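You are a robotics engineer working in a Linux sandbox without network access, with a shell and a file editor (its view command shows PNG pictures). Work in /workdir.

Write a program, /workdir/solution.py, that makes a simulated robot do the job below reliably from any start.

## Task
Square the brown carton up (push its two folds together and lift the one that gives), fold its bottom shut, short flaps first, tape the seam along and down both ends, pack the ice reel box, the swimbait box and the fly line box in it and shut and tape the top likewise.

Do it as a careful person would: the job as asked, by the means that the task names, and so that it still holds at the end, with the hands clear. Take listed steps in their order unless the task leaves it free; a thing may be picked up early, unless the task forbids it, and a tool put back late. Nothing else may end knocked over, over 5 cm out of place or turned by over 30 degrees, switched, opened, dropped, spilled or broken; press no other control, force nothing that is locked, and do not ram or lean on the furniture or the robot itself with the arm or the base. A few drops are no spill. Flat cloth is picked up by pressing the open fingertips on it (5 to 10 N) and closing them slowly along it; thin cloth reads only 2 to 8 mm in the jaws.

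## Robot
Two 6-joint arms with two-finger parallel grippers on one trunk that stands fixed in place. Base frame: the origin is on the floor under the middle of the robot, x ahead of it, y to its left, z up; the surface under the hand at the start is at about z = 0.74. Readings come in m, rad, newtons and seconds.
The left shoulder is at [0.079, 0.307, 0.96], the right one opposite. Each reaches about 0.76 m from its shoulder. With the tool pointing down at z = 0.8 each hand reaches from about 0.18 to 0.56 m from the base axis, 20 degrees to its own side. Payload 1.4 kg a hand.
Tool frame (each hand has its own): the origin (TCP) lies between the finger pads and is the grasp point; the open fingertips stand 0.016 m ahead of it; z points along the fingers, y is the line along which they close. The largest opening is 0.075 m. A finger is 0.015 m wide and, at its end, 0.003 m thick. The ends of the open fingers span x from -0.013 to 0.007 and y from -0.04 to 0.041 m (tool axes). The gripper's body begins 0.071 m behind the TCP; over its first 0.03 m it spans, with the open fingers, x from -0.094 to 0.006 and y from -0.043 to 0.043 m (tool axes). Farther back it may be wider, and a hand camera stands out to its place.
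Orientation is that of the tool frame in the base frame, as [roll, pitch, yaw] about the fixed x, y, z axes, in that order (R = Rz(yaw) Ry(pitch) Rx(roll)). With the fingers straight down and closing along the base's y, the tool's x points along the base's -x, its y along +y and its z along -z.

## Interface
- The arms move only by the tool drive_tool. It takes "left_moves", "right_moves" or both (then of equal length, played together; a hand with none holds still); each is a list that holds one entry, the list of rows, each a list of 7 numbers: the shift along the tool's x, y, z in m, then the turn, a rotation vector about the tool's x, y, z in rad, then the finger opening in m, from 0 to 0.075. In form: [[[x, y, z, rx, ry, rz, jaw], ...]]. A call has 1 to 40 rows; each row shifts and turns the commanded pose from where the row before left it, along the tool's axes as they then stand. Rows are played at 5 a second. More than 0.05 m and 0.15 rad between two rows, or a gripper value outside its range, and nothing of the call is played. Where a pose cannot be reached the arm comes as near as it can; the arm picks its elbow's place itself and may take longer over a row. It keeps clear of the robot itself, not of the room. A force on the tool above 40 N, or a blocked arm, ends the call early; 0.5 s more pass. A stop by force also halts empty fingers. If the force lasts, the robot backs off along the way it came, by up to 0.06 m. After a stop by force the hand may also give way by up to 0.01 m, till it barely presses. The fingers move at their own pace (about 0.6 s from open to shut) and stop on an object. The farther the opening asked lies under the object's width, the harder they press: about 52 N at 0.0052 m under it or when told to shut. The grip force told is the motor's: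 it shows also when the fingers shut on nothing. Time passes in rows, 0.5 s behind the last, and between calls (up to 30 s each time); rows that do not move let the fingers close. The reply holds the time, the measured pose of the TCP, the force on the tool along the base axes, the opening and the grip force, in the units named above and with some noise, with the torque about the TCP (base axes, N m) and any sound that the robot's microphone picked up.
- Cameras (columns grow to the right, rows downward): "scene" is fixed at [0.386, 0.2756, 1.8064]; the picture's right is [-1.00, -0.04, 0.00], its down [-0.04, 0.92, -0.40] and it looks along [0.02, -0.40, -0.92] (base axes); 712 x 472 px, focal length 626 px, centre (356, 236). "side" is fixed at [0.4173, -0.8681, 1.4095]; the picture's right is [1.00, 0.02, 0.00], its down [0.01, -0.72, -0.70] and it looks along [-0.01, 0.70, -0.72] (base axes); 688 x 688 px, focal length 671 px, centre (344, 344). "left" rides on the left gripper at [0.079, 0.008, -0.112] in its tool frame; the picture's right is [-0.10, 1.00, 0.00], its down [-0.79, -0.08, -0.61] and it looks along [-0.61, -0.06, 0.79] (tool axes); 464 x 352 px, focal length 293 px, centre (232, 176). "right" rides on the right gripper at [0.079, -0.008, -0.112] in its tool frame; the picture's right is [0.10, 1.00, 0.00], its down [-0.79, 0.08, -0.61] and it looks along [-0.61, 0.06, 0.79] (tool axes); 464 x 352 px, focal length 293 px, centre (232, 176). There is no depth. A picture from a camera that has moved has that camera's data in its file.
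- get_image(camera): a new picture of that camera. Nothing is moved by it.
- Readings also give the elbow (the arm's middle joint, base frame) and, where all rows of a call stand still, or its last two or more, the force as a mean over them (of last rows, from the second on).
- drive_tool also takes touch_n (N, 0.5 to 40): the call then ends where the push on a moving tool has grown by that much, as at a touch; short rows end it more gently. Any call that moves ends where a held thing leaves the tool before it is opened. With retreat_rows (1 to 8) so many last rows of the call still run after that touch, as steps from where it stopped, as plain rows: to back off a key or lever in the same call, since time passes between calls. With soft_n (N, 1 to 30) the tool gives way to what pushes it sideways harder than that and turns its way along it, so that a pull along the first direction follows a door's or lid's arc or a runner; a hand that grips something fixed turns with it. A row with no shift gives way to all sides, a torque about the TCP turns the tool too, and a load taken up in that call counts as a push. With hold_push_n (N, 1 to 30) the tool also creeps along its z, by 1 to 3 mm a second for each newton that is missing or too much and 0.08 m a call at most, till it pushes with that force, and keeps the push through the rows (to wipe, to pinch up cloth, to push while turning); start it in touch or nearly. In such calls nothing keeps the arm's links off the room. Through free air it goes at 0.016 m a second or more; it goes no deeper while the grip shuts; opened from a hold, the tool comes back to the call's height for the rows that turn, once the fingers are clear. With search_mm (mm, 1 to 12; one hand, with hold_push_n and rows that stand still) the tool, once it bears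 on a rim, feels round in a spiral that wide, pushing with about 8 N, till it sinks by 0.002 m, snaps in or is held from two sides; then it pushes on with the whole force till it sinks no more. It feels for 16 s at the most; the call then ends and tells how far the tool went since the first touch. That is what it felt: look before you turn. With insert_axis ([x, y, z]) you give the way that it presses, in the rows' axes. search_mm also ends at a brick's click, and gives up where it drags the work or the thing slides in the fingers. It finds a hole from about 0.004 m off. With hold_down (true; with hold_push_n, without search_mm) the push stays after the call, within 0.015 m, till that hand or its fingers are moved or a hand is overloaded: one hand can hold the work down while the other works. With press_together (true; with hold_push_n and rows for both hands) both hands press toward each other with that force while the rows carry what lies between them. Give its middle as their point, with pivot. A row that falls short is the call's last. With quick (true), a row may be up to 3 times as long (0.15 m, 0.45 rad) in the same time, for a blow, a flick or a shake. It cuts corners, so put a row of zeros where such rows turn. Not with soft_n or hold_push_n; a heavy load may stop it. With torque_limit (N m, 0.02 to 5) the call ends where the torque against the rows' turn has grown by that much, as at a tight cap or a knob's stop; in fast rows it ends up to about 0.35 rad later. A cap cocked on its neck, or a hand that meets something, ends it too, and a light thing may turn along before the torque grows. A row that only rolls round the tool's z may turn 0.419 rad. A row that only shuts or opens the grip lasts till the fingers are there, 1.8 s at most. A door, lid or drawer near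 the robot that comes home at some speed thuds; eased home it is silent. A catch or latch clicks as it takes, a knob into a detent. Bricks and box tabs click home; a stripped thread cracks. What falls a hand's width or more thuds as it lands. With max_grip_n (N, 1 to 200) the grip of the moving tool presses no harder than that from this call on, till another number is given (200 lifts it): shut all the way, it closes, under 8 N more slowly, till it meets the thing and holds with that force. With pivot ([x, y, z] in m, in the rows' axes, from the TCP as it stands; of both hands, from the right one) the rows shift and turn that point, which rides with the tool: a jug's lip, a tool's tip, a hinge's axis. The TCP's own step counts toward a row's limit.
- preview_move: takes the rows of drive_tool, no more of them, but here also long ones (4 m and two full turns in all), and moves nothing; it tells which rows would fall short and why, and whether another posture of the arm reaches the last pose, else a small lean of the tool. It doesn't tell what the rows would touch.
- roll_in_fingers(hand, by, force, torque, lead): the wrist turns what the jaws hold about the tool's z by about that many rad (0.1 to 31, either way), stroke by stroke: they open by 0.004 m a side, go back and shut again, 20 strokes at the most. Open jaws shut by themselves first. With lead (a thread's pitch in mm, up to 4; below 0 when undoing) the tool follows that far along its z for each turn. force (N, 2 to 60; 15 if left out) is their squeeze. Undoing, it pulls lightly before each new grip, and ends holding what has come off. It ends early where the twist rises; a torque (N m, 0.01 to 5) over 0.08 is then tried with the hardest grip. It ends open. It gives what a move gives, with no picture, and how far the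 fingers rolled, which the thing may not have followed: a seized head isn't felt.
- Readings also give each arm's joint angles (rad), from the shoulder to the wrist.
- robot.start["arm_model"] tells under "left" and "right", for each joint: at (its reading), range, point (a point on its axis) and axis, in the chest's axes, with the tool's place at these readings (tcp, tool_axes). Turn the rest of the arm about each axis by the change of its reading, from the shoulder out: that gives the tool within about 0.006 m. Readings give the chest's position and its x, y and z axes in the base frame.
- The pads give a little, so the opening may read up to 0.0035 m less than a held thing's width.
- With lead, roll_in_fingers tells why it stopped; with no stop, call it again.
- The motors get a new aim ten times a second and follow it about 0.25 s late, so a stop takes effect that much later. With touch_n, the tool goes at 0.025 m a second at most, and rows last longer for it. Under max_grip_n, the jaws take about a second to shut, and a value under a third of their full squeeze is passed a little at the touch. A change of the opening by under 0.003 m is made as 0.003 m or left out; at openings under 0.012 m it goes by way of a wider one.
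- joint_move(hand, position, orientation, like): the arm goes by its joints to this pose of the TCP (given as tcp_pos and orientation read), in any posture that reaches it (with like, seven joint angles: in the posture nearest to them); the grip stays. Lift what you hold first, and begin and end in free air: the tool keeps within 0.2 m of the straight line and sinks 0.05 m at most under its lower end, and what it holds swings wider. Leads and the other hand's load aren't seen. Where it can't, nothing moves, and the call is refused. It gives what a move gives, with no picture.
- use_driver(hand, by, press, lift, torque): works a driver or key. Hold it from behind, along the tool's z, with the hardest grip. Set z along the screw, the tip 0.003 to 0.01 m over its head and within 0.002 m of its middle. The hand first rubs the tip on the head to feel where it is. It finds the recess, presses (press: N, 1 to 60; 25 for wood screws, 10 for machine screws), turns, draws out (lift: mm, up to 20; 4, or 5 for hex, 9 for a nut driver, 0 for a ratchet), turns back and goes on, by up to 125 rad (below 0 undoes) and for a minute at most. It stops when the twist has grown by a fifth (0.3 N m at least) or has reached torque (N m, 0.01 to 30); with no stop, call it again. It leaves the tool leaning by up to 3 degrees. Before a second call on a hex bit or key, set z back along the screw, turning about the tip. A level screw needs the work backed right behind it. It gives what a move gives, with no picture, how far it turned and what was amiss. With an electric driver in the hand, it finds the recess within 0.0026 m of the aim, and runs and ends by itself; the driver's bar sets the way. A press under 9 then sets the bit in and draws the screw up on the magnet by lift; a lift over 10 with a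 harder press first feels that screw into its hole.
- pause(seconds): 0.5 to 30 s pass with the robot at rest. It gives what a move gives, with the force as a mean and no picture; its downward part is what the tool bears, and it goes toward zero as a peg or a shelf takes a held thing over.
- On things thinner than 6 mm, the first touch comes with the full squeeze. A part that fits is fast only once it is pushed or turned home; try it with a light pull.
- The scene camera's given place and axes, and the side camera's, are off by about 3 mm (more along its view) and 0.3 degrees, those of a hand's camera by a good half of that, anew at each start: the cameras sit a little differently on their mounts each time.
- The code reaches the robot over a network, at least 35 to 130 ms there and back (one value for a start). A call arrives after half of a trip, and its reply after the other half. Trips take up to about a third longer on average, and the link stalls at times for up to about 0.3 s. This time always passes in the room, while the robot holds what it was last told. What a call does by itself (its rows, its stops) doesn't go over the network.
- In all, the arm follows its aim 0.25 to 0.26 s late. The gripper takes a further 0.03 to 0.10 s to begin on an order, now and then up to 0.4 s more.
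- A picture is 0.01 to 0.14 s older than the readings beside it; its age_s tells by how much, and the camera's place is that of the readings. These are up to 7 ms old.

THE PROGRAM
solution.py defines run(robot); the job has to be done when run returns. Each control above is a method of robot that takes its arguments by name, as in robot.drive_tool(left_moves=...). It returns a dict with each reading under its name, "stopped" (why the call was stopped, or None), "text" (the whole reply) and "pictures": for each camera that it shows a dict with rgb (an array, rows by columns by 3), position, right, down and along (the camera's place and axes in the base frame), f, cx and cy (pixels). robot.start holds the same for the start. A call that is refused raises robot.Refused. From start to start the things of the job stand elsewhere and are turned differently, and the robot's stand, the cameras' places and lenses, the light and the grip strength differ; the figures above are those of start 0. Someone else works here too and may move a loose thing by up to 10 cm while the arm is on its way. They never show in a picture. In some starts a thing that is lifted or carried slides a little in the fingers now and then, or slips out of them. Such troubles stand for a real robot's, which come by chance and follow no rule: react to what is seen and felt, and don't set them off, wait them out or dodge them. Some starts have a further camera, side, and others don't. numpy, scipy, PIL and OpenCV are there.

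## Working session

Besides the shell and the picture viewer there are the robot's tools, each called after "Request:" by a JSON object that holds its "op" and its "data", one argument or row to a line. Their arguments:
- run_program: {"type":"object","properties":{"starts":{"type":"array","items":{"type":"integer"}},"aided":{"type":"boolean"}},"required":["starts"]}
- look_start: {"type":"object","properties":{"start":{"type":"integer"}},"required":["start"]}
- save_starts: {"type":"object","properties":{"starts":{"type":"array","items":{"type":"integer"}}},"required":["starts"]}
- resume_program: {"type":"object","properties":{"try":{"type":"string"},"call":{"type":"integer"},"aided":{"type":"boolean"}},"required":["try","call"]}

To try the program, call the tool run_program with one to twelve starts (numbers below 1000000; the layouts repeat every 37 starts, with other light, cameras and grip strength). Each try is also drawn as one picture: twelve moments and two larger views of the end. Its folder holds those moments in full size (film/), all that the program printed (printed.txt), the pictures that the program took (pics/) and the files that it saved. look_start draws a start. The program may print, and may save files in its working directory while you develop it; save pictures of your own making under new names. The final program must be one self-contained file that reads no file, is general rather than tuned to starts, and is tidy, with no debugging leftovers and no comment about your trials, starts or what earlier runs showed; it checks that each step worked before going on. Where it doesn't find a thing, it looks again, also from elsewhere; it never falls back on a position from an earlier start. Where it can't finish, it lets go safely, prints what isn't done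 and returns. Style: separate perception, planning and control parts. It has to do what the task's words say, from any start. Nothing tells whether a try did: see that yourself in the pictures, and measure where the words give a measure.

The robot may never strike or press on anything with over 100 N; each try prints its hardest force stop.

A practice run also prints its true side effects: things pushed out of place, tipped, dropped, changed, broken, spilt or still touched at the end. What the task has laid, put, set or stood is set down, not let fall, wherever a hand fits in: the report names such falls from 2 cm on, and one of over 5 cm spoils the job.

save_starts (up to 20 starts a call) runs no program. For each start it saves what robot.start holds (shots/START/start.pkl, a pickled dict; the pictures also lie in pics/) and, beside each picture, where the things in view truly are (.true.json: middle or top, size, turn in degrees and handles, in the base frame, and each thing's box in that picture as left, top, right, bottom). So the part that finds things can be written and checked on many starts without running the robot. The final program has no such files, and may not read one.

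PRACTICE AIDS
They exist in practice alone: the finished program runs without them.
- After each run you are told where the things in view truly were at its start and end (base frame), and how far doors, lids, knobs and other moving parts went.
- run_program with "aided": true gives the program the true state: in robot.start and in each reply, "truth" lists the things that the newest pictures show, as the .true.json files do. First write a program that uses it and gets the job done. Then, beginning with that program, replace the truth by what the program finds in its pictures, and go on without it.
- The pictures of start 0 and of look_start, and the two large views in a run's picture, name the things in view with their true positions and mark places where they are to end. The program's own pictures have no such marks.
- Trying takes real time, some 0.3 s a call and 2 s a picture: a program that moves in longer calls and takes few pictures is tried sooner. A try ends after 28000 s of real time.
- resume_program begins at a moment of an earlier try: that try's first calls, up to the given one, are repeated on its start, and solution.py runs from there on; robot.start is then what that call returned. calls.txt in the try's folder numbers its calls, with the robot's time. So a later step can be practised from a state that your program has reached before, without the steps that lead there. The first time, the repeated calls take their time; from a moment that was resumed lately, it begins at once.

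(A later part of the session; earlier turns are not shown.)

Request:
{"op": "run_program", "data": {
  "starts": [7,8,9,10,20,31],
  "aided": true
}}

```text
start 7: the program ran to its end; ended at 625 s after 373 calls; force stops 0; side effects: none; picture: runs/081_start7/film.png
truly, at the start (base frame, m): ice reel box middle [0.281, 0.12, 0.76], turned 81.0 degrees; brown carton inside top [0.281, -0.25, 0.818], turned -47.0 degrees; swimbait box middle [0.391, 0.06, 0.755], turned -91.0 degrees; fly line box middle [0.483, 0.015, 0.757], turned 31.0 degrees; brown carton back wall middle [0.416, -0.329, 0.751], turned to 178.0 degrees (shut 90.0, open 0.0); brown carton back bottom flap middle [0.351, -0.39, 0.751], turned to 0.0 degrees (shut 90.0, open 0.0); brown carton right wall middle [0.44, -0.355, 0.744], turned to 2.0 degrees (shut 90.0, open 0.0); brown carton right bottom flap middle [0.378, -0.413, 0.744], turned to -0.0 degrees (shut 90.0, open 0.0); brown carton back top flap middle [0.481, -0.268, 0.751], turned to 0.0 degrees (shut 90.0, open 0.0); brown carton front bottom flap middle [0.249, -0.28, 0.742], turned to 0.0 degrees (shut 90.0, open 0.0); brown carton left wall middle [0.29, -0.194, 0.748], turned to 2.0 degrees (shut 90.0, open 0.0); brown carton right top flap middle [0.502, -0.296, 0.744], turned to -0.0 degrees (shut 90.0, open 0.0); brown carton left bottom flap middle [0.228, -0.252, 0.748], turned to 0.0 degrees (shut 90.0, open 0.0); brown carton front top flap middle [0.378, -0.159, 0.742], turned to 0.0 degrees (shut 90.0, open 0.0); brown carton left top flap middle [0.352, -0.136, 0.748], turned to 0.0 degrees (shut 90.0, open 0.0); red tape gun middle [0.364, -0.596, 0.769], turned 10.0 degrees
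truly, at the end (base frame, m): brown carton middle [0.488, -0.135, 0.866], turned 139.0 degrees; ice reel box middle [0.366, 0.249, 0.76], turned 141.0 degrees; brown carton inside top [0.437, -0.193, 0.911], turned 139.0 degrees; swimbait box middle [0.47, 0.298, 0.755], turned -31.0 degrees; fly line box middle [0.267, 0.302, 0.757], turned 61.0 degrees; brown carton back bottom flap middle [0.399, -0.226, 0.944], turned to 44.5 degrees (shut 90.0, open 0.0); brown carton front bottom flap middle [0.468, -0.157, 0.941], turned to 51.5 degrees (shut 90.0, open 0.0); brown carton right bottom flap middle [0.378, -0.143, 0.914], turned to 89.1 degrees (shut 90.0, open 0.0); brown carton left bottom flap middle [0.491, -0.238, 0.914], turned to 89.4 degrees (shut 90.0, open 0.0); brown carton back wall middle [0.382, -0.246, 0.866], turned to 92.6 degrees (shut 90.0, open 0.0); brown carton right wall middle [0.351, -0.117, 0.866], turned to 87.4 degrees (shut 90.0, open 0.0); brown carton left wall middle [0.519, -0.264, 0.866], turned to 87.4 degrees (shut 90.0, open 0.0); brown carton right top flap middle [0.351, -0.117, 0.782], turned to -0.0 degrees (shut 90.0, open 0.0); brown carton back top flap middle [0.382, -0.246, 0.778], turned to 0.1 degrees (shut 90.0, open 0.0); brown carton front top flap middle [0.487, -0.136, 0.778], turned to 2.1 degrees (shut 90.0, open 0.0); brown carton left top flap middle [0.518, -0.264, 0.782], turned to 1.1 degrees (shut 90.0, open 0.0)
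truly, parts that move: brown carton back wall turns from 90 (shut) to 0 (open) degrees: 178 at the start, 45 to 178 on the way, 92.6 at the end; brown carton back bottom flap turns from 90 (shut) to 0 (open) degrees: 0 at the start, 0 to 79 on the way, 44.5 at the end; brown carton right wall turns from 90 (shut) to 0 (open) degrees: 2 at the start, 2 to 135 on the way, 87.4 at the end; brown carton right bottom flap turns from 90 (shut) to 0 (open) degrees: -0 at the start, -0 to 146.1 on the way, 89.1 at the end; brown carton back top flap turns from 90 (shut) to 0 (open) degrees: 0 at the start, -0.6 to 2.5 on the way, 0.1 at the end; brown carton front bottom flap turns from 90 (shut) to 0 (open) degrees: 0 at the start, 0 to 90.3 on the way, 51.5 at the end; brown carton left wall turns from 90 (shut) to 0 (open) degrees: 2 at the start, 2 to 135 on the way, 87.4 at the end; brown carton right top flap turns from 90 (shut) to 0 (open) degrees: -0 at the start, -0 to -0 on the way, -0 at the end
trying again: the tape gun has slipped out of the fingers
trying again: the arms find no way to move the tape gun
trying again: the arms find no way to move the tape gun
trying again: the arms find no way to move the tape gun
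trying again: the arms find no way to move the tape gun
trying again: the arms find no way to move the tape gun
trying again: the arms find no way to move the tape gun
trying again: the arms find no way to move the tape gun
FAILED 7 taping the bottom Stuck('too many attempts have failed') achieve:2535<fetch_gun:2847<tape:2869<achieve:2529<seal:2863<do:2539

start 8: the program ran to its end; ended at 1215 s after 721 calls; force stops 0; side effects: none; picture: runs/081_start8/film.png
truly, at the start (base frame, m): brown carton middle [0.554, -0.214, 0.742], turned -93.0 degrees; ice reel box middle [0.379, 0.043, 0.76], turned 153.0 degrees; brown carton inside top [0.509, -0.212, 0.818], turned -93.0 degrees; swimbait box middle [0.533, 0.08, 0.755], turned 137.0 degrees; fly line box middle [0.67, 0.115, 0.757], turned 119.0 degrees; brown carton front bottom flap middle [0.465, -0.209, 0.742], turned to 0.0 degrees (shut 90.0, open 0.0); brown carton left bottom flap middle [0.471, -0.174, 0.748], turned to 0.0 degrees (shut 90.0, open 0.0); brown carton back bottom flap middle [0.456, -0.359, 0.751], turned to 0.0 degrees (shut 90.0, open 0.0); brown carton right bottom flap middle [0.458, -0.394, 0.744], turned to -0.0 degrees (shut 90.0, open 0.0); brown carton left wall middle [0.556, -0.179, 0.748], turned to 2.0 degrees (shut 90.0, open 0.0); brown carton back wall middle [0.545, -0.364, 0.751], turned to 178.0 degrees (shut 90.0, open 0.0); brown carton right wall middle [0.543, -0.399, 0.744], turned to 2.0 degrees (shut 90.0, open 0.0); brown carton left top flap middle [0.64, -0.184, 0.748], turned to 0.0 degrees (shut 90.0, open 0.0); brown carton front top flap middle [0.642, -0.219, 0.742], turned to 0.0 degrees (shut 90.0, open 0.0); brown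 carton back top flap middle [0.634, -0.369, 0.751], turned to 0.0 degrees (shut 90.0, open 0.0); red tape gun middle [0.514, -0.546, 0.769], turned 10.0 degrees
truly, at the end (base frame, m): brown carton middle [0.384, -0.251, 0.792], turned 143.0 degrees; brown carton front top flap middle [0.407, -0.221, 0.843], turned to 90.3 degrees (shut 90.0, open 0.0); brown carton left top flap middle [0.485, -0.233, 0.839], turned to 90.1 degrees (shut 90.0, open 0.0); brown carton right top flap middle [0.369, -0.143, 0.839], turned to 90.3 degrees (shut 90.0, open 0.0); brown carton back top flap middle [0.448, -0.155, 0.843], turned to 90.3 degrees (shut 90.0, open 0.0); red tape gun middle [0.515, -0.547, 0.769], turned 10.0 degrees; brown carton left wall middle [0.517, -0.255, 0.792], turned to 87.4 degrees (shut 90.0, open 0.0); brown carton right wall middle [0.338, -0.121, 0.792], turned to 87.4 degrees (shut 90.0, open 0.0)
truly, parts that move: brown carton front bottom flap turns from 90 (shut) to 0 (open) degrees: 0 at the start, 0 to 90.3 on the way, 90 at the end; brown carton left bottom flap turns from 90 (shut) to 0 (open) degrees: 0 at the start, -5.3 to 149.9 on the way, 89.7 at the end; brown carton back bottom flap turns from 90 (shut) to 0 (open) degrees: 0 at the start, 0 to 90.3 on the way, 90.1 at the end; brown carton right bottom flap turns from 90 (shut) to 0 (open) degrees: -0 at the start, -0.7 to 147.2 on the way, 89.7 at the end; brown carton left wall turns from 90 (shut) to 0 (open) degrees: 2 at the start, 2 to 135 on the way, 87.4 at the end; brown carton back wall turns from 90 (shut) to 0 (open) degrees: 178 at the start, 45 to 178 on the way, 92.6 at the end; brown carton right wall turns from 90 (shut) to 0 (open) degrees: 2 at the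 start, 2 to 135 on the way, 87.4 at the end; brown carton left top flap turns from 90 (shut) to 0 (open) degrees: 0 at the start, 0 to 146.4 on the way, 90.1 at the end
end call 721 t=1215 real=1646 w87 b 90? 90? 90? 90? t 90 90 90 90 @0.384,-0.251,0.792 y143 t90

start 9: the program ran to its end; ended at 1675 s after 1003 calls; force stops 1, the hardest at 40 N; side effects: none; picture: runs/081_start9/film.png
truly, at the start (base frame, m): brown carton middle [0.477, -0.096, 0.742], turned -111.0 degrees; ice reel box middle [0.335, 0.179, 0.76], turned -136.0 degrees; brown carton inside top [0.435, -0.08, 0.818], turned -111.0 degrees; swimbait box middle [0.46, 0.145, 0.755], turned -95.0 degrees; fly line box middle [0.587, 0.093, 0.757], turned -47.0 degrees; brown carton back bottom flap middle [0.341, -0.204, 0.751], turned to 0.0 degrees (shut 90.0, open 0.0); brown carton front bottom flap middle [0.394, -0.064, 0.742], turned to 0.0 degrees (shut 90.0, open 0.0); brown carton left bottom flap middle [0.41, -0.033, 0.748], turned to 0.0 degrees (shut 90.0, open 0.0); brown carton right bottom flap middle [0.332, -0.239, 0.744], turned to -0.0 degrees (shut 90.0, open 0.0); brown carton back wall middle [0.424, -0.236, 0.751], turned to 178.0 degrees (shut 90.0, open 0.0); brown carton right wall middle [0.411, -0.269, 0.744], turned to 2.0 degrees (shut 90.0, open 0.0); brown carton left wall middle [0.489, -0.063, 0.748], turned to 2.0 degrees (shut 90.0, open 0.0); brown carton back top flap middle [0.507, -0.268, 0.751], turned to 0.0 degrees (shut 90.0, open 0.0); brown carton front top flap middle [0.56, -0.127, 0.742], turned to 0.0 degrees (shut 90.0, open 0.0); brown carton right top flap middle [0.491, -0.299, 0.744], turned to -0.0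 degrees (shut 90.0, open 0.0); brown carton left top flap middle [0.569, -0.093, 0.748], turned to 0.0 degrees (shut 90.0, open 0.0)
truly, at the end (base frame, m): brown carton middle [0.373, -0.251, 0.792], turned 139.0 degrees; red tape gun middle [0.463, -0.497, 0.769], turned 12.0 degrees; brown carton front top flap middle [0.398, -0.223, 0.843], turned to 90.3 degrees (shut 90.0, open 0.0)
truly, parts that move: brown carton back bottom flap turns from 90 (shut) to 0 (open) degrees: 0 at the start, 0 to 90.3 on the way, 90 at the end; brown carton front bottom flap turns from 90 (shut) to 0 (open) degrees: 0 at the start, 0 to 90.3 on the way, 90.1 at the end; brown carton left bottom flap turns from 90 (shut) to 0 (open) degrees: 0 at the start, -5.5 to 147.9 on the way, 89.7 at the end; brown carton right bottom flap turns from 90 (shut) to 0 (open) degrees: -0 at the start, -0 to 147.4 on the way, 89.7 at the end; brown carton back wall turns from 90 (shut) to 0 (open) degrees: 178 at the start, 45 to 178 on the way, 92.6 at the end; brown carton right wall turns from 90 (shut) to 0 (open) degrees: 2 at the start, 2 to 135 on the way, 87.4 at the end; brown carton left wall turns from 90 (shut) to 0 (open) degrees: 2 at the start, 2 to 135 on the way, 87.4 at the end; brown carton back top flap turns from 90 (shut) to 0 (open) degrees: 0 at the start, -0.3 to 90.4 on the way, 90.3 at the end
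trying again: the arms find no way to fold a flap
trying again: stopped in row 2 (right hand): the force on the tool passed its limit at 40 N (the readings are from after the stop); the commanded pose is now the measured one
end call 1003 t=1675 real=2316 w87? b 90? 90? 90? 90? t 90? 90? 90 90? @0.373,-0.251,0.792 y139 t90

start 10: the program ran to its end; ended at 1259 s after 717 calls; force stops 0; side effects: none; picture: runs/081_start10/film.png
truly, at the start (base frame, m): ice reel box middle [0.396, 0.038, 0.76], turned 149.0 degrees; brown carton inside top [0.447, -0.168, 0.818], turned -111.0 degrees; swimbait box middle [0.576, 0.131, 0.755], turned -10.0 degrees; fly line box middle [0.527, 0.005, 0.757], turned 15.0 degrees; brown carton back bottom flap middle [0.352, -0.292, 0.751], turned to 0.0 degrees (shut 90.0, open 0.0); brown carton right bottom flap middle [0.343, -0.326, 0.744], turned to -0.0 degrees (shut 90.0, open 0.0); brown carton front bottom flap middle [0.406, -0.152, 0.742], turned to 0.0 degrees (shut 90.0, open 0.0); brown carton back wall middle [0.435, -0.324, 0.751], turned to 178.0 degrees (shut 90.0, open 0.0); brown carton left bottom flap middle [0.422, -0.121, 0.748], turned to 0.0 degrees (shut 90.0, open 0.0); brown carton right wall middle [0.422, -0.357, 0.744], turned to 2.0 degrees (shut 90.0, open 0.0); brown carton left wall middle [0.501, -0.151, 0.748], turned to 2.0 degrees (shut 90.0, open 0.0); brown carton back top flap middle [0.518, -0.356, 0.751], turned to 0.0 degrees (shut 90.0, open 0.0); brown carton right top flap middle [0.501, -0.387, 0.744], turned to -0.0 degrees (shut 90.0, open 0.0); brown carton front top flap middle [0.571, -0.216, 0.742], turned to 0.0 degrees (shut 90.0, open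 0.0); brown carton left top flap middle [0.58, -0.182, 0.748], turned to 0.0 degrees (shut 90.0, open 0.0); red tape gun middle [0.464, -0.546, 0.769], turned 10.0 degrees
truly, at the end (base frame, m): brown carton middle [0.377, -0.251, 0.792], turned 142.0 degrees; brown carton front top flap middle [0.401, -0.221, 0.843], turned to 90.3 degrees (shut 90.0, open 0.0); brown carton left top flap middle [0.481, -0.236, 0.839], turned to 90.5 degrees (shut 90.0, open 0.0); brown carton right top flap middle [0.367, -0.143, 0.839], turned to 90.7 degrees (shut 90.0, open 0.0); brown carton back top flap middle [0.446, -0.158, 0.843], turned to 90.3 degrees (shut 90.0, open 0.0); brown carton left wall middle [0.511, -0.259, 0.792], turned to 88.5 degrees (shut 90.0, open 0.0); brown carton right wall middle [0.336, -0.12, 0.792], turned to 88.5 degrees (shut 90.0, open 0.0); brown carton front bottom flap middle [0.401, -0.221, 0.742], turned to 90.0 degrees (shut 90.0, open 0.0); brown carton back wall middle [0.47, -0.128, 0.792], turned to 91.5 degrees (shut 90.0, open 0.0); red tape gun middle [0.468, -0.548, 0.769], turned 10.0 degrees
truly, parts that move: brown carton back bottom flap turns from 90 (shut) to 0 (open) degrees: 0 at the start, -1.1 to 90.4 on the way, 90 at the end; brown carton right bottom flap turns from 90 (shut) to 0 (open) degrees: -0 at the start, -0 to 147.9 on the way, 89.7 at the end; brown carton front bottom flap turns from 90 (shut) to 0 (open) degrees: 0 at the start, 0 to 90.4 on the way, 90 at the end; brown carton back wall turns from 90 (shut) to 0 (open) degrees: 178 at the start, 45 to 178 on the way, 91.5 at the end; brown carton left bottom flap turns from 90 (shut) to 0 (open) degrees: 0 at the start, -5.4 to 147.3 on the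 way, 89.7 at the end; brown carton right wall turns from 90 (shut) to 0 (open) degrees: 2 at the start, 2 to 135 on the way, 88.5 at the end; brown carton left wall turns from 90 (shut) to 0 (open) degrees: 2 at the start, 2 to 135 on the way, 88.5 at the end; brown carton back top flap turns from 90 (shut) to 0 (open) degrees: 0 at the start, -0.2 to 90.4 on the way, 90.3 at the end
end call 717 t=1258 real=1685 w88 b 90? 90? 90 90? t 90 91 90 90 @0.377,-0.251,0.792 y142 t90

start 20: the program ran to its end; ended at 583 s after 334 calls; force stops 0; side effects: none; picture: runs/081_start20/film.png
truly, at the start (base frame, m): brown carton middle [0.45, -0.042, 0.742], turned -69.0 degrees; ice reel box middle [0.36, 0.321, 0.76], turned 58.0 degrees; brown carton inside top [0.409, -0.058, 0.818], turned -69.0 degrees; swimbait box middle [0.4, 0.188, 0.755], turned 105.0 degrees; fly line box middle [0.543, 0.208, 0.757], turned 125.0 degrees; brown carton left bottom flap middle [0.358, -0.04, 0.748], turned to 0.0 degrees (shut 90.0, open 0.0); brown carton front bottom flap middle [0.367, -0.074, 0.742], turned to 0.0 degrees (shut 90.0, open 0.0); brown carton left wall middle [0.438, -0.009, 0.748], turned to 2.0 degrees (shut 90.0, open 0.0); brown carton back bottom flap middle [0.421, -0.214, 0.751], turned to 0.0 degrees (shut 90.0, open 0.0); brown carton left top flap middle [0.517, 0.021, 0.748], turned to 0.0 degrees (shut 90.0, open 0.0); brown carton back wall middle [0.504, -0.182, 0.751], turned to 178.0 degrees (shut 90.0, open 0.0); brown carton front top flap middle [0.533, -0.01, 0.742], turned to 0.0 degrees (shut 90.0, open 0.0); brown carton back top flap middle [0.587, -0.15, 0.751], turned to 0.0 degrees (shut 90.0, open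 0.0); red tape gun middle [0.414, -0.396, 0.769], turned 10.0 degrees
truly, at the end (base frame, m): brown carton middle [0.525, -0.115, 0.866], turned 134.0 degrees; ice reel box middle [0.36, 0.321, 0.76], turned 58.0 degrees; brown carton inside top [0.47, -0.168, 0.911], turned 134.0 degrees; swimbait box middle [0.442, 0.427, 0.755], turned 136.0 degrees; fly line box middle [0.543, 0.208, 0.757], turned 125.0 degrees; brown carton front bottom flap middle [0.505, -0.135, 0.942], turned to 49.5 degrees (shut 90.0, open 0.0); brown carton right bottom flap middle [0.416, -0.114, 0.915], turned to 88.0 degrees (shut 90.0, open 0.0); brown carton back bottom flap middle [0.412, -0.217, 0.955], turned to 0.9 degrees (shut 90.0, open 0.0); brown carton right wall middle [0.39, -0.086, 0.866], turned to 87.6 degrees (shut 90.0, open 0.0); brown carton left bottom flap middle [0.521, -0.218, 0.914], turned to 89.5 degrees (shut 90.0, open 0.0); brown carton right top flap middle [0.39, -0.086, 0.782], turned to 0.0 degrees (shut 90.0, open 0.0); brown carton front top flap middle [0.525, -0.115, 0.778], turned to 1.0 degrees (shut 90.0, open 0.0); brown carton left wall middle [0.546, -0.246, 0.866], turned to 87.6 degrees (shut 90.0, open 0.0); brown carton back wall middle [0.411, -0.217, 0.866], turned to 92.4 degrees (shut 90.0, open 0.0); carton leaflet middle [0.754, 0.036, 0.873], turned -96.0 degrees; brown carton back top flap middle [0.412, -0.217, 0.778], turned to 1.0 degrees (shut 90.0, open 0.0)
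truly, parts that move: brown carton left bottom flap turns from 90 (shut) to 0 (open) degrees: 0 at the start, -5.2 to 148.5 on the way, 89.5 at the end; brown carton front bottom flap turns from 90 (shut) to 0 (open) degrees: 0 at the start, 0 to 87.5 on the way, 49.5 at the end; brown carton left wall turns from 90 (shut) to 0 (open) degrees: 2 at the start, 2 to 135 on the way, 87.6 at the end; brown carton back bottom flap turns from 90 (shut) to 0 (open) degrees: 0 at the start, 0 to 1.1 on the way, 0.9 at the end; brown carton left top flap turns from 90 (shut) to 0 (open) degrees: 0 at the start, 0 to 0.1 on the way, 0.1 at the end; brown carton back wall turns from 90 (shut) to 0 (open) degrees: 178 at the start, 45 to 178 on the way, 92.4 at the end; brown carton front top flap turns from 90 (shut) to 0 (open) degrees: 0 at the start, 0 to 1.7 on the way, 1 at the end; brown carton back top flap turns from 90 (shut) to 0 (open) degrees: 0 at the start, 0 to 3.9 on the way, 1 at the end
trying again: the arms find no way to fold a flap
trying again: the arms find no way to fold a flap
trying again: the arms find no way to fold a flap
trying again: the arms find no way to fold a flap
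FAILED 6 folding the bottom's long flaps Stuck('too many attempts have failed') achieve:2535<shut_longs:2769<do:2539<run:3124

start 31: the program ran to its end; ended at 1288 s after 772 calls; force stops 1, the hardest at 40 N; side effects: none; picture: runs/081_start31/film.png
truly, at the start (base frame, m): brown carton middle [0.325, -0.199, 0.742], turned -74.0 degrees; ice reel box middle [0.233, 0.033, 0.76], turned -143.0 degrees; brown carton inside top [0.282, -0.211, 0.818], turned -74.0 degrees; swimbait box middle [0.34, 0.032, 0.755], turned -101.0 degrees; fly line box middle [0.454, 0.037, 0.757], turned -77.0 degrees; brown carton left wall middle [0.315, -0.165, 0.748], turned to 2.0 degrees (shut 90.0, open 0.0); brown carton front bottom flap middle [0.239, -0.224, 0.742], turned to 0.0 degrees (shut 90.0, open 0.0); brown carton left bottom flap middle [0.233, -0.189, 0.748], turned to 0.0 degrees (shut 90.0, open 0.0); brown carton back wall middle [0.367, -0.342, 0.751], turned to 178.0 degrees (shut 90.0, open 0.0); brown carton back bottom flap middle [0.282, -0.368, 0.751], turned to 0.0 degrees (shut 90.0, open 0.0); brown carton left top flap middle [0.396, -0.141, 0.748], turned to 0.0 degrees (shut 90.0, open 0.0); brown carton front top flap middle [0.41, -0.174, 0.742], turned to 0.0 degrees (shut 90.0, open 0.0); brown carton back top flap middle [0.452, -0.317, 0.751], turned to 0.0 degrees (shut 90.0, open 0.0); carton leaflet middle [0.656, -0.162, 0.873], turned -98.0 degrees; red tape gun middle [0.364, -0.596, 0.769], turned 10.0 degrees
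truly, at the end (base frame, m): brown carton middle [0.322, -0.236, 0.792], turned 125.0 degrees; brown carton front top flap middle [0.354, -0.214, 0.843], turned to 90.3 degrees (shut 90.0, open 0.0); red tape gun middle [0.364, -0.597, 0.769], turned 10.0 degrees; brown carton left top flap middle [0.424, -0.251, 0.839], turned to 90.1 degrees (shut 90.0, open 0.0); brown carton left wall middle [0.447, -0.281, 0.792], turned to 87.4 degrees (shut 90.0, open 0.0); brown carton back top flap middle [0.413, -0.165, 0.843], turned to 90.3 degrees (shut 90.0, open 0.0); brown carton right top flap middle [0.343, -0.128, 0.839], turned to 90.2 degrees (shut 90.0, open 0.0); brown carton right wall middle [0.32, -0.097, 0.792], turned to 87.4 degrees (shut 90.0, open 0.0); brown carton back wall middle [0.445, -0.143, 0.792], turned to 92.6 degrees (shut 90.0, open 0.0)
truly, parts that move: brown carton left wall turns from 90 (shut) to 0 (open) degrees: 2 at the start, 2 to 135 on the way, 87.4 at the end; brown carton front bottom flap turns from 90 (shut) to 0 (open) degrees: 0 at the start, 0 to 90.3 on the way, 90 at the end; brown carton left bottom flap turns from 90 (shut) to 0 (open) degrees: 0 at the start, -6.1 to 146.8 on the way, 89.7 at the end; brown carton back wall turns from 90 (shut) to 0 (open) degrees: 178 at the start, 45 to 178 on the way, 92.6 at the end; brown carton back bottom flap turns from 90 (shut) to 0 (open) degrees: 0 at the start, 0 to 90.3 on the way, 90 at the end; brown carton left top flap turns from 90 (shut) to 0 (open) degrees: 0 at the start, 0 to 147.7 on the way, 90.1 at the end; brown carton front top flap turns from 90 (shut) to 0 (open) degrees: 0 at the start, -0.3 to 90.3 on the way, 90.3 at the end; brown carton back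 top flap turns from 90 (shut) to 0 (open) degrees: 0 at the start, -0.9 to 90.3 on the way, 90.3 at the end
trying again: stopped in row 24 (right hand): the force on the tool passed its limit at 40 N (the readings are from after the stop); the commanded pose is now the measured one
trying again: the swimbait box has slipped out of the fingers
trying again: the arms find no way to tape the seam
trying again: the tape gun has slipped out of the fingers
end call 772 t=1288 real=1768 w87 b 90? 90? 90? 90? t 90 90 90 90 @0.322,-0.236,0.792 y125 t90
```

```bash
cd /workdir; cat /tmp/dry_all.txt; ls src; diff -r src /tmp/src_081 && echo same; grep -H TAPE runs/081_start*/log.txt | sed -E 's/ +/ /g; s/runs.081_//' | cut -c1-150; grep -h heard runs/081_*/log.txt | sed 's/.*heard/heard/' | sort | uniq -c | sort -rn
```

```text
 0 Ts Tf S sq pr f35 f29 f22 f11 tape G G S r24 r23 pl Ti Pl16 Pl17 Pl12 Pl18 Pl20 Pl20 pl f39 f31 f22 f12 tape G G | 777s 279 calls, cpu 90s
 1 Ts Tf Ti S sq pr f35 f29 f22 f11 tape G G S r24 r23 pl Pl11 Pl18 Pl12 Pl20 Pl19 Pl19 pl f39 f31 f22 f12 tape G G | 777s 280 calls, cpu 96s
 2 Ti Tf Ts S sq pr f35 f33 f22 f11 tape G G S r24 r23 pl Pl13 Pl20 Pl14 Pl21 Pl20 Pl20 pl f41 f37 f22 f12 tape G | 770s 272 calls, cpu 63s
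 3 Ti S sq pr f35 f29 f22 f11 tape G G S r23 r24 pl Pl13 Pl20 Tf Pl10 Pl17 Pl19 Pl19 pl f39 f29 f22 f12 tape G G | 768s 271 calls, cpu 57s
 4 Ts Tf Ti S sq pr f35 f33 f22 f11 tape G G S r24 r23 pl Pl13 Pl20 Pl14 Pl21 Pl20 Pl20 pl f39 f31 f22 f12 tape G | 779s 271 calls, cpu 60s
 5 S sq pr f35 f33 f22 f7 tape G G S r24 r23 pl Pl13 Pl20 Pl14 Pl21 Pl21 Pl20 pl f39 f29 f22 f12 tape G G | 745s 258 calls, cpu 61s
 6 Ti S sq pr f35 f29 f22 f11 tape G G S r23 r24 pl Pl13 Pl20 Tf Pl10 Pl17 Pl19 Pl19 pl f39 f29 f22 f12 tape G G | 758s 273 calls, cpu 63s
 7 Ti Ts Tf S sq pr f35 f34 f22 f9 tape G S r24 r23 pr Pl16 Pl19 Pl17 Pl18 Pl21 Pl22 pr f41 f38 f22 f12 tape G | 754s 263 calls, cpu 74s
 8 Ts Ti S sq pr f35 f29 f22 f11 tape G G S r23 r24 pl Pl13 Pl20 Tf Pl10 Pl17 Pl19 Pl19 pl f39 f31 f22 f12 tape G G | 772s 280 calls, cpu 76s
 9 Ti Ts Tf S sq pr f35 f29 f22 f11 tape G G S r24 r23 pl Pl15 Pl15 Pl14 Pl21 Pl21 Pl21 pl f39 f31 f22 f12 tape G | 773s 271 calls, cpu 71s
10 Ts Ti Tf S sq pr f35 f29 f22 f11 tape G G S r24 r23 pl Pl15 Pl15 Pl14 Pl21 Pl21 Pl21 pl f39 f31 f22 f12 tape G G | 788s 280 calls, cpu 60s
11 S sq pr f35 f29 f22 f11 tape G G S r24 r23 pl Pl16 Pl17 Tf Pl15 Pl16 Pl23 Pl22 pl f39 f29 f22 f12 tape G G | 761s 264 calls, cpu 63s
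Traceback (most recent call last):
  File "/workdir/dev/dryrun.py", line 27, in <module>
    try: job.do(step)
         ~~~~~~^^^^^^
  File "/tmp/dry_src_5460.py", line 2539, in do
    step()
    ~~~~^^
  File "/tmp/dry_src_5460.py", line 2921, in pack
    self.achieve(lambda: name in self.packed, lambda: self.put_in(name), attempts=6)
    ~~~~~~~~~~~~^^^^^^^^^^^^^^^^^^^^^^^^^^^^^^^^^^^^^^^^^^^^^^^^^^^^^^^^^^^^^^^^^^^^
  File "/tmp/dry_src_5460.py", line 2535, in achieve
    raise Stuck("too many attempts have failed")
Stuck: too many attempts have failed
12 FAIL packing the fly line box: too many attempts have failed Ts Ti S sq pr f35 f29 f22 f11 tape G G S r23 r24 pl Pl13 Pl20 Tf pull [no reach the fly line box] Tf pull [no reach the fly line box] pl Tf pull pl [there is no place from which to pack the fly line box] pl Tf pl Tf pull | 578s 226 calls, cpu 64s
13 Ts Ti S sq pr f38 f40 f22 f11 tape G G S r24 r23 pl Pl13 Pl19 Pl14 Pl22 Pl21 Pl21 pl f41 f40 f22 f12 tape G | 733s 265 calls, cpu 74s
14 Ts Tf S sq pr f35 f29 f22 f11 tape G G S r24 r23 pl Pl11 Pl18 Pl12 Pl20 Pl19 Pl19 pl f39 f29 f22 f12 tape G G | 764s 272 calls, cpu 62s
15 Ti S sq pr f35 f29 f22 f11 tape G G S r24 r23 pl Pl16 Pl17 Pl14 Pl22 Pl21 Pl22 pl f39 f29 f22 f12 tape G G | 765s 264 calls, cpu 59s
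16 Ti Ts S sq pr f35 f29 f22 f11 tape G G S r23 r24 pl Pl13 Pl20 Pl10 Pl17 Pl19 Pl19 pl f39 f31 f22 f12 tape G G | 762s 271 calls, cpu 56s
17 Ts Ti Tf S sq pr f35 f29 f22 f11 tape G G S r24 r23 pl Pl13 Pl19 Pl14 Pl22 Pl21 Pl21 pl f39 f31 f22 f12 tape G | 768s 272 calls, cpu 58s
18 Ti S sq pr f35 f29 f22 f11 tape G G S r24 r23 pl Pl15 Pl15 Tf Pl14 Pl21 Pl21 Pl21 pl f39 f29 f22 f12 tape G G | 768s 271 calls, cpu 59s
19 Ts S sq pr f35 f29 f22 f11 tape G G S r23 r24 pl Ti Pl12 Pl18 Tf Pl9 Pl17 Pl16 Pl16 pl f39 f31 f22 f12 tape G G | 790s 282 calls, cpu 59s
20 Ts S sq pr f35 f29 f22 f6 tape G G S r24 r23 pl Pl16 Pl17 Pl15 Pl16 Pl21 Pl22 pl f39 f29 f22 f12 tape G G | 767s 263 calls, cpu 54s
21 Ti Ts Tf S sq pr f35 f29 f22 f11 tape G G S r24 r23 pl Pl13 Pl21 Pl13 Pl20 Pl21 Pl21 pl f39 f31 f22 f12 tape G G | 775s 280 calls, cpu 56s
22 Ti Ts S sq pr f35 f29 f22 f11 tape G G S r24 r23 pl Pl13 Pl20 Pl14 Pl21 Pl21 Pl20 pl f39 f29 f22 f12 tape G G | 780s 275 calls, cpu 58s
23 Ti Tf S sq pr f35 f29 f22 f11 tape G G S r24 r23 pl Pl13 Pl21 Pl13 Pl20 Pl19 Pl20 pl f39 f29 f22 f12 tape G G | 768s 272 calls, cpu 60s
24 Ti Tf S sq pr f35 f29 f22 f11 tape G G S r24 r23 pl Pl16 Pl17 Pl12 Pl18 Pl20 Pl20 pl f39 f29 f22 f12 tape G G | 765s 272 calls, cpu 57s
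25 Ts Ti S sq pr f35 f29 f22 f11 tape G G S r24 r23 pl Pl13 Pl19 Pl13 Pl21 Pl20 Pl21 pl f39 f29 f22 f12 tape G G | 778s 272 calls, cpu 56s
26 Ti Tf Ts sq pr f35 f29 f22 f11 tape G S r24 r23 pl Pl13 Pl21 Pl15 Pl16 Pr22 Pr20 pl f39 f31 f22 f12 tape G | 766s 262 calls, cpu 54s
27 Ti Ts S sq pr f35 f34 f22 f9 tape G G S r24 r23 pl Pl13 Pl20 Pl12 Pl19 Pl21 Pl20 pr f41 f38 f22 f12 tape G G | 766s 272 calls, cpu 58s
28 S sq pr f35 f29 f22 f6 tape G G S r24 r23 pl Pl13 Pl19 Pl14 Pl22 Ts pull Pl21 Pl21 pl f39 f29 f22 f12 tape G G | 765s 259 calls, cpu 61s
29 Ts Ti S sq pr f35 f29 f22 f11 tape G G S r23 r24 pl Pl13 Pl20 Tf pull Tf Pl10 Pl17 Pl19 Pl19 pl f39 f31 f22 f12 tape G G | 790s 283 calls, cpu 55s
30 Ts Tf Ti S sq pr f35 f29 f22 f11 tape G G S r24 r23 pl Pl15 Pl16 Pl17 Pl18 Pl21 Pl22 pl f39 f31 f22 f12 tape G | 762s 271 calls, cpu 56s
31 Tf Ti Ts S sq pr f38 f40 f22 f11 tape G G S r24 r23 pl Pl15 Pl16 Pl17 Pl18 Pl21 Pl22 pl f41 f40 f22 f12 tape G | 760s 273 calls, cpu 58s
32 Tf Ti Ts S sq pr f35 f29 f22 f11 tape G G S r24 r23 pl Pl11 Pl18 Pl12 Pl20 Pl19 Pl19 pl f39 f31 f22 f12 tape G | 763s 272 calls, cpu 53s
33 Ti Ts S sq pr f35 f29 f22 f11 tape G G S r24 r23 pl Pl15 Pl15 Pl13 Pl20 Pl22 Pl22 pl f39 f31 f22 f12 tape G G | 760s 272 calls, cpu 55s
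34 Ts Ti S sq pr f35 f29 f22 f11 tape G G S r23 r24 pl Pl13 Pl20 Tf pull Tf pull Pl10 Pl19 Pl19 Pl19 pl f39 f31 f22 f12 tape G G | 775s 277 calls, cpu 57s
35 Ts Tf Ti S sq pr f35 f29 f22 f11 tape G G S r24 r23 pl Pl11 Pl18 Pl12 Pl20 Pl19 Pl19 pl f39 f31 f22 f12 tape G G | 786s 282 calls, cpu 57s
36 Ti Ts S sq pr f35 f29 f22 f11 tape G G S r23 r24 pl Pl12 Pl18 Tf Pl10 Pl19 Pl16 Pl16 pl f39 f29 f22 f12 tape G G | 778s 279 calls, cpu 58s
10_geometry.py
20_arm.py
22_shapes.py
25_clearance.py
30_vision.py
32_finding.py
40_scene.py
42_plan_looks.py
43_plan_flat.py
44_plan_flaps.py
45_plan_carry.py
46_plan_items.py
47_plan_gun.py
48_plan_tape.py
49_plan_places.py
60_rig.py
62_lookout.py
70_job.py
same
start10/log.txt:[343 616s] TAPE [0.7 0.69 0.68 0.69 0.68 0.72 0.74 0.73 0.67 0.69 0.14 0.13 nan 0.79 0.79 0.78]
start10/log.txt:[698 1230s] TAPE [0.65 0.7 0.7 0.72 0.66 0.77 0.74 0.7 0.72 0.73 nan nan nan 0.62 0.57 0.55]
start31/log.txt:[330 577s] TAPE [0.65 0.64 0.64 0.62 0.62 0.69 0.66 0.66 0.66 0.69 0.1 0.1 0.1 0.82 0.84 0.8 ]
start8/log.txt:[369 640s] TAPE [0.46 0.44 0.42 0.4 0.37 0.38 0.41 0.45 0.42 0.36 0.31 0.32 0.33 0.85 0.84 0.82]
start8/log.txt:[702 1188s] TAPE [0.56 0.57 0.61 0.59 0.62 0.64 0.66 0.69 0.78 0.77 nan nan nan 0.84 0.83 0.82]
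start9/log.txt:[434 728s] TAPE [0.29 0.26 0.34 0.4 0.45 0.45 0.38 0.24 0.11 0.1 nan nan nan 0.7 0.65 0.65]
start9/log.txt:[971 1628s] TAPE [0.25 0.3 0.32 0.44 0.62 0.7 0.73 0.72 0.66 0.48 nan nan nan 0.78 0.79 0.79]
     17 heard: rip, rip']
     12 heard: rip, rip, rip, rip']
     10 heard: snap']
      8 heard: rip, rip, rip']
      2 heard: rip, snap, rip, rip']
      1 heard: rip, rip, snap, rip']
```

```bash
cd /workdir; grep -n -B6 -A12 "slipped out" runs/081_start7/log.txt | sed -E 's/ +/ /g' | cut -c1-200 | head -40; grep "tape gun" runs/081_start7/log.txt | grep -E "FOUND|find" | sed -E 's/ +/ /g' | cut -c1-150 | tail -12
```

```text
240-[250 454s] fit tape gun 139 156 0.89
241-[250 454s] LOC tape gun (0.366,-0.596,0.769,10) ['sc', 'si', 'ri'] err[ 2.2 -0.2 0. ] +0.4d tilt0 
242-[251 456s] take_gun:2812 | r[ 0.325 -0.621 0.764] e[-0. -0. 3.] 0.4d F[0. 1. 0.] g55 w87 b 89 89 52 44 t 1 -0 2 0 @0.488,-0.135,0.866 y139 t90
243-[252 458s] fingers right 21.8mm 56.1N
244-[253 459s] take_gun:2820 | r[ 0.325 -0.621 0.792] e[-8. 1. -6.] 2.3d F[-1. -0. -5.] g22 held[-3. -1. 3.] w87 b 89 89 52 44 t 1 -0 2 0 @0.488,-0.135,0.866 y139 t90
245-[254 464s] ! ['stopped in row 14 (right hand): the held thing left the tool; the commanded pose is now the measured one']
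246:PRINT trying again: the tape gun has slipped out of the fingers
247-[255 464s] withdraw:2301 | l[0.316 0.014 0.955] e[ 0. -0. -0.] 0.1d F[ 1. 0. -1.] g0 | r[ 0.458 -0.572 0.918] e[-0. -0. -0.] 0.2d F[ 1. -1. 0.] g0 w87 b 89 89 52 44 t 1 -0 2 0 @0.488,-0.135,0.866 
248-[256 468s] clear_hands:2552>travel | l[0.267 0.441 0.961] e[ 1. -1. 1.] 0.4d F[ 1. 1. -0.] g0 
249-[257 470s] clear_hands:2552>travel | r[ 0.135 -0.488 1.039] e[ 2. -2. -1.] 0.7d F[ 0. -0. 0.] g0 
250-[259 470s] fit brown carton 251 281 0.89
251-[259 470s] LOC brown carton (0.432,-0.191,0.867,-41) ['sc', 'si'] err[-3.1 -0.5 1. ] +0.4d lean-2.6 up[90. 92. 53. 45.] w87? b 89? 89 52? 44 t 1? -0? 2? 0 @0.488,-0.135,0.866 y139 t90
252-[262 470s] fit brown carton 250 281 0.89
253-[262 470s] fit brown carton 250 281 0.89
254-[263 475s] inspect_flaps:2441>travel | r[ 0.381 -0.293 1.058] e[ 1. -1. -0.] 0.4d F[-1. 1. -1.] g0 
255-[265 479s] inspect_flaps:2441>travel | l[ 0.395 -0.092 1.059] e[ 1. 2. -0.] 0.5d F[ 1. -0. 0.] g0 
256-[268 479s] fit brown carton 483 601 0.80
257-[268 479s] fit brown carton 483 601 0.80
258-[268 479s] LOC brown carton (0.432,-0.190,0.867,-41) ['ri', 'le', 'sc', 'si'] err[-3.7 0.9 1. ] +0.6d lean-2.8 up[90. 92. 52. 43.] w87 b 89 89 52 44 t 1 -0 2 0 @0.488,-0.135,0.866 y139 t90
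PRINT trying again: the arms find no way to move the tape gun
[329 563s] find tape gun 90 108 0.83 2
[329 563s] FOUND tape gun (0.594,-0.554,0.769,124) err[-1.9 1.1 0. ] -0.9d tilt0 (stale)
PRINT trying again: the arms find no way to move the tape gun
[344 584s] find tape gun 89 108 0.82 2
[344 584s] FOUND tape gun (0.594,-0.554,0.769,124) err[-2. 1.2 0. ] -0.9d tilt0 (stale)
PRINT trying again: the arms find no way to move the tape gun
[358 603s] find tape gun 89 108 0.82 2
[358 603s] FOUND tape gun (0.594,-0.554,0.769,124) err[-2. 1.2 0. ] -0.9d tilt0 (stale)
PRINT trying again: the arms find no way to move the tape gun
[373 624s] find tape gun 89 108 0.82 2
[373 624s] FOUND tape gun (0.594,-0.554,0.769,124) err[-2. 1.2 0. ] -0.8d tilt0 (stale)
```

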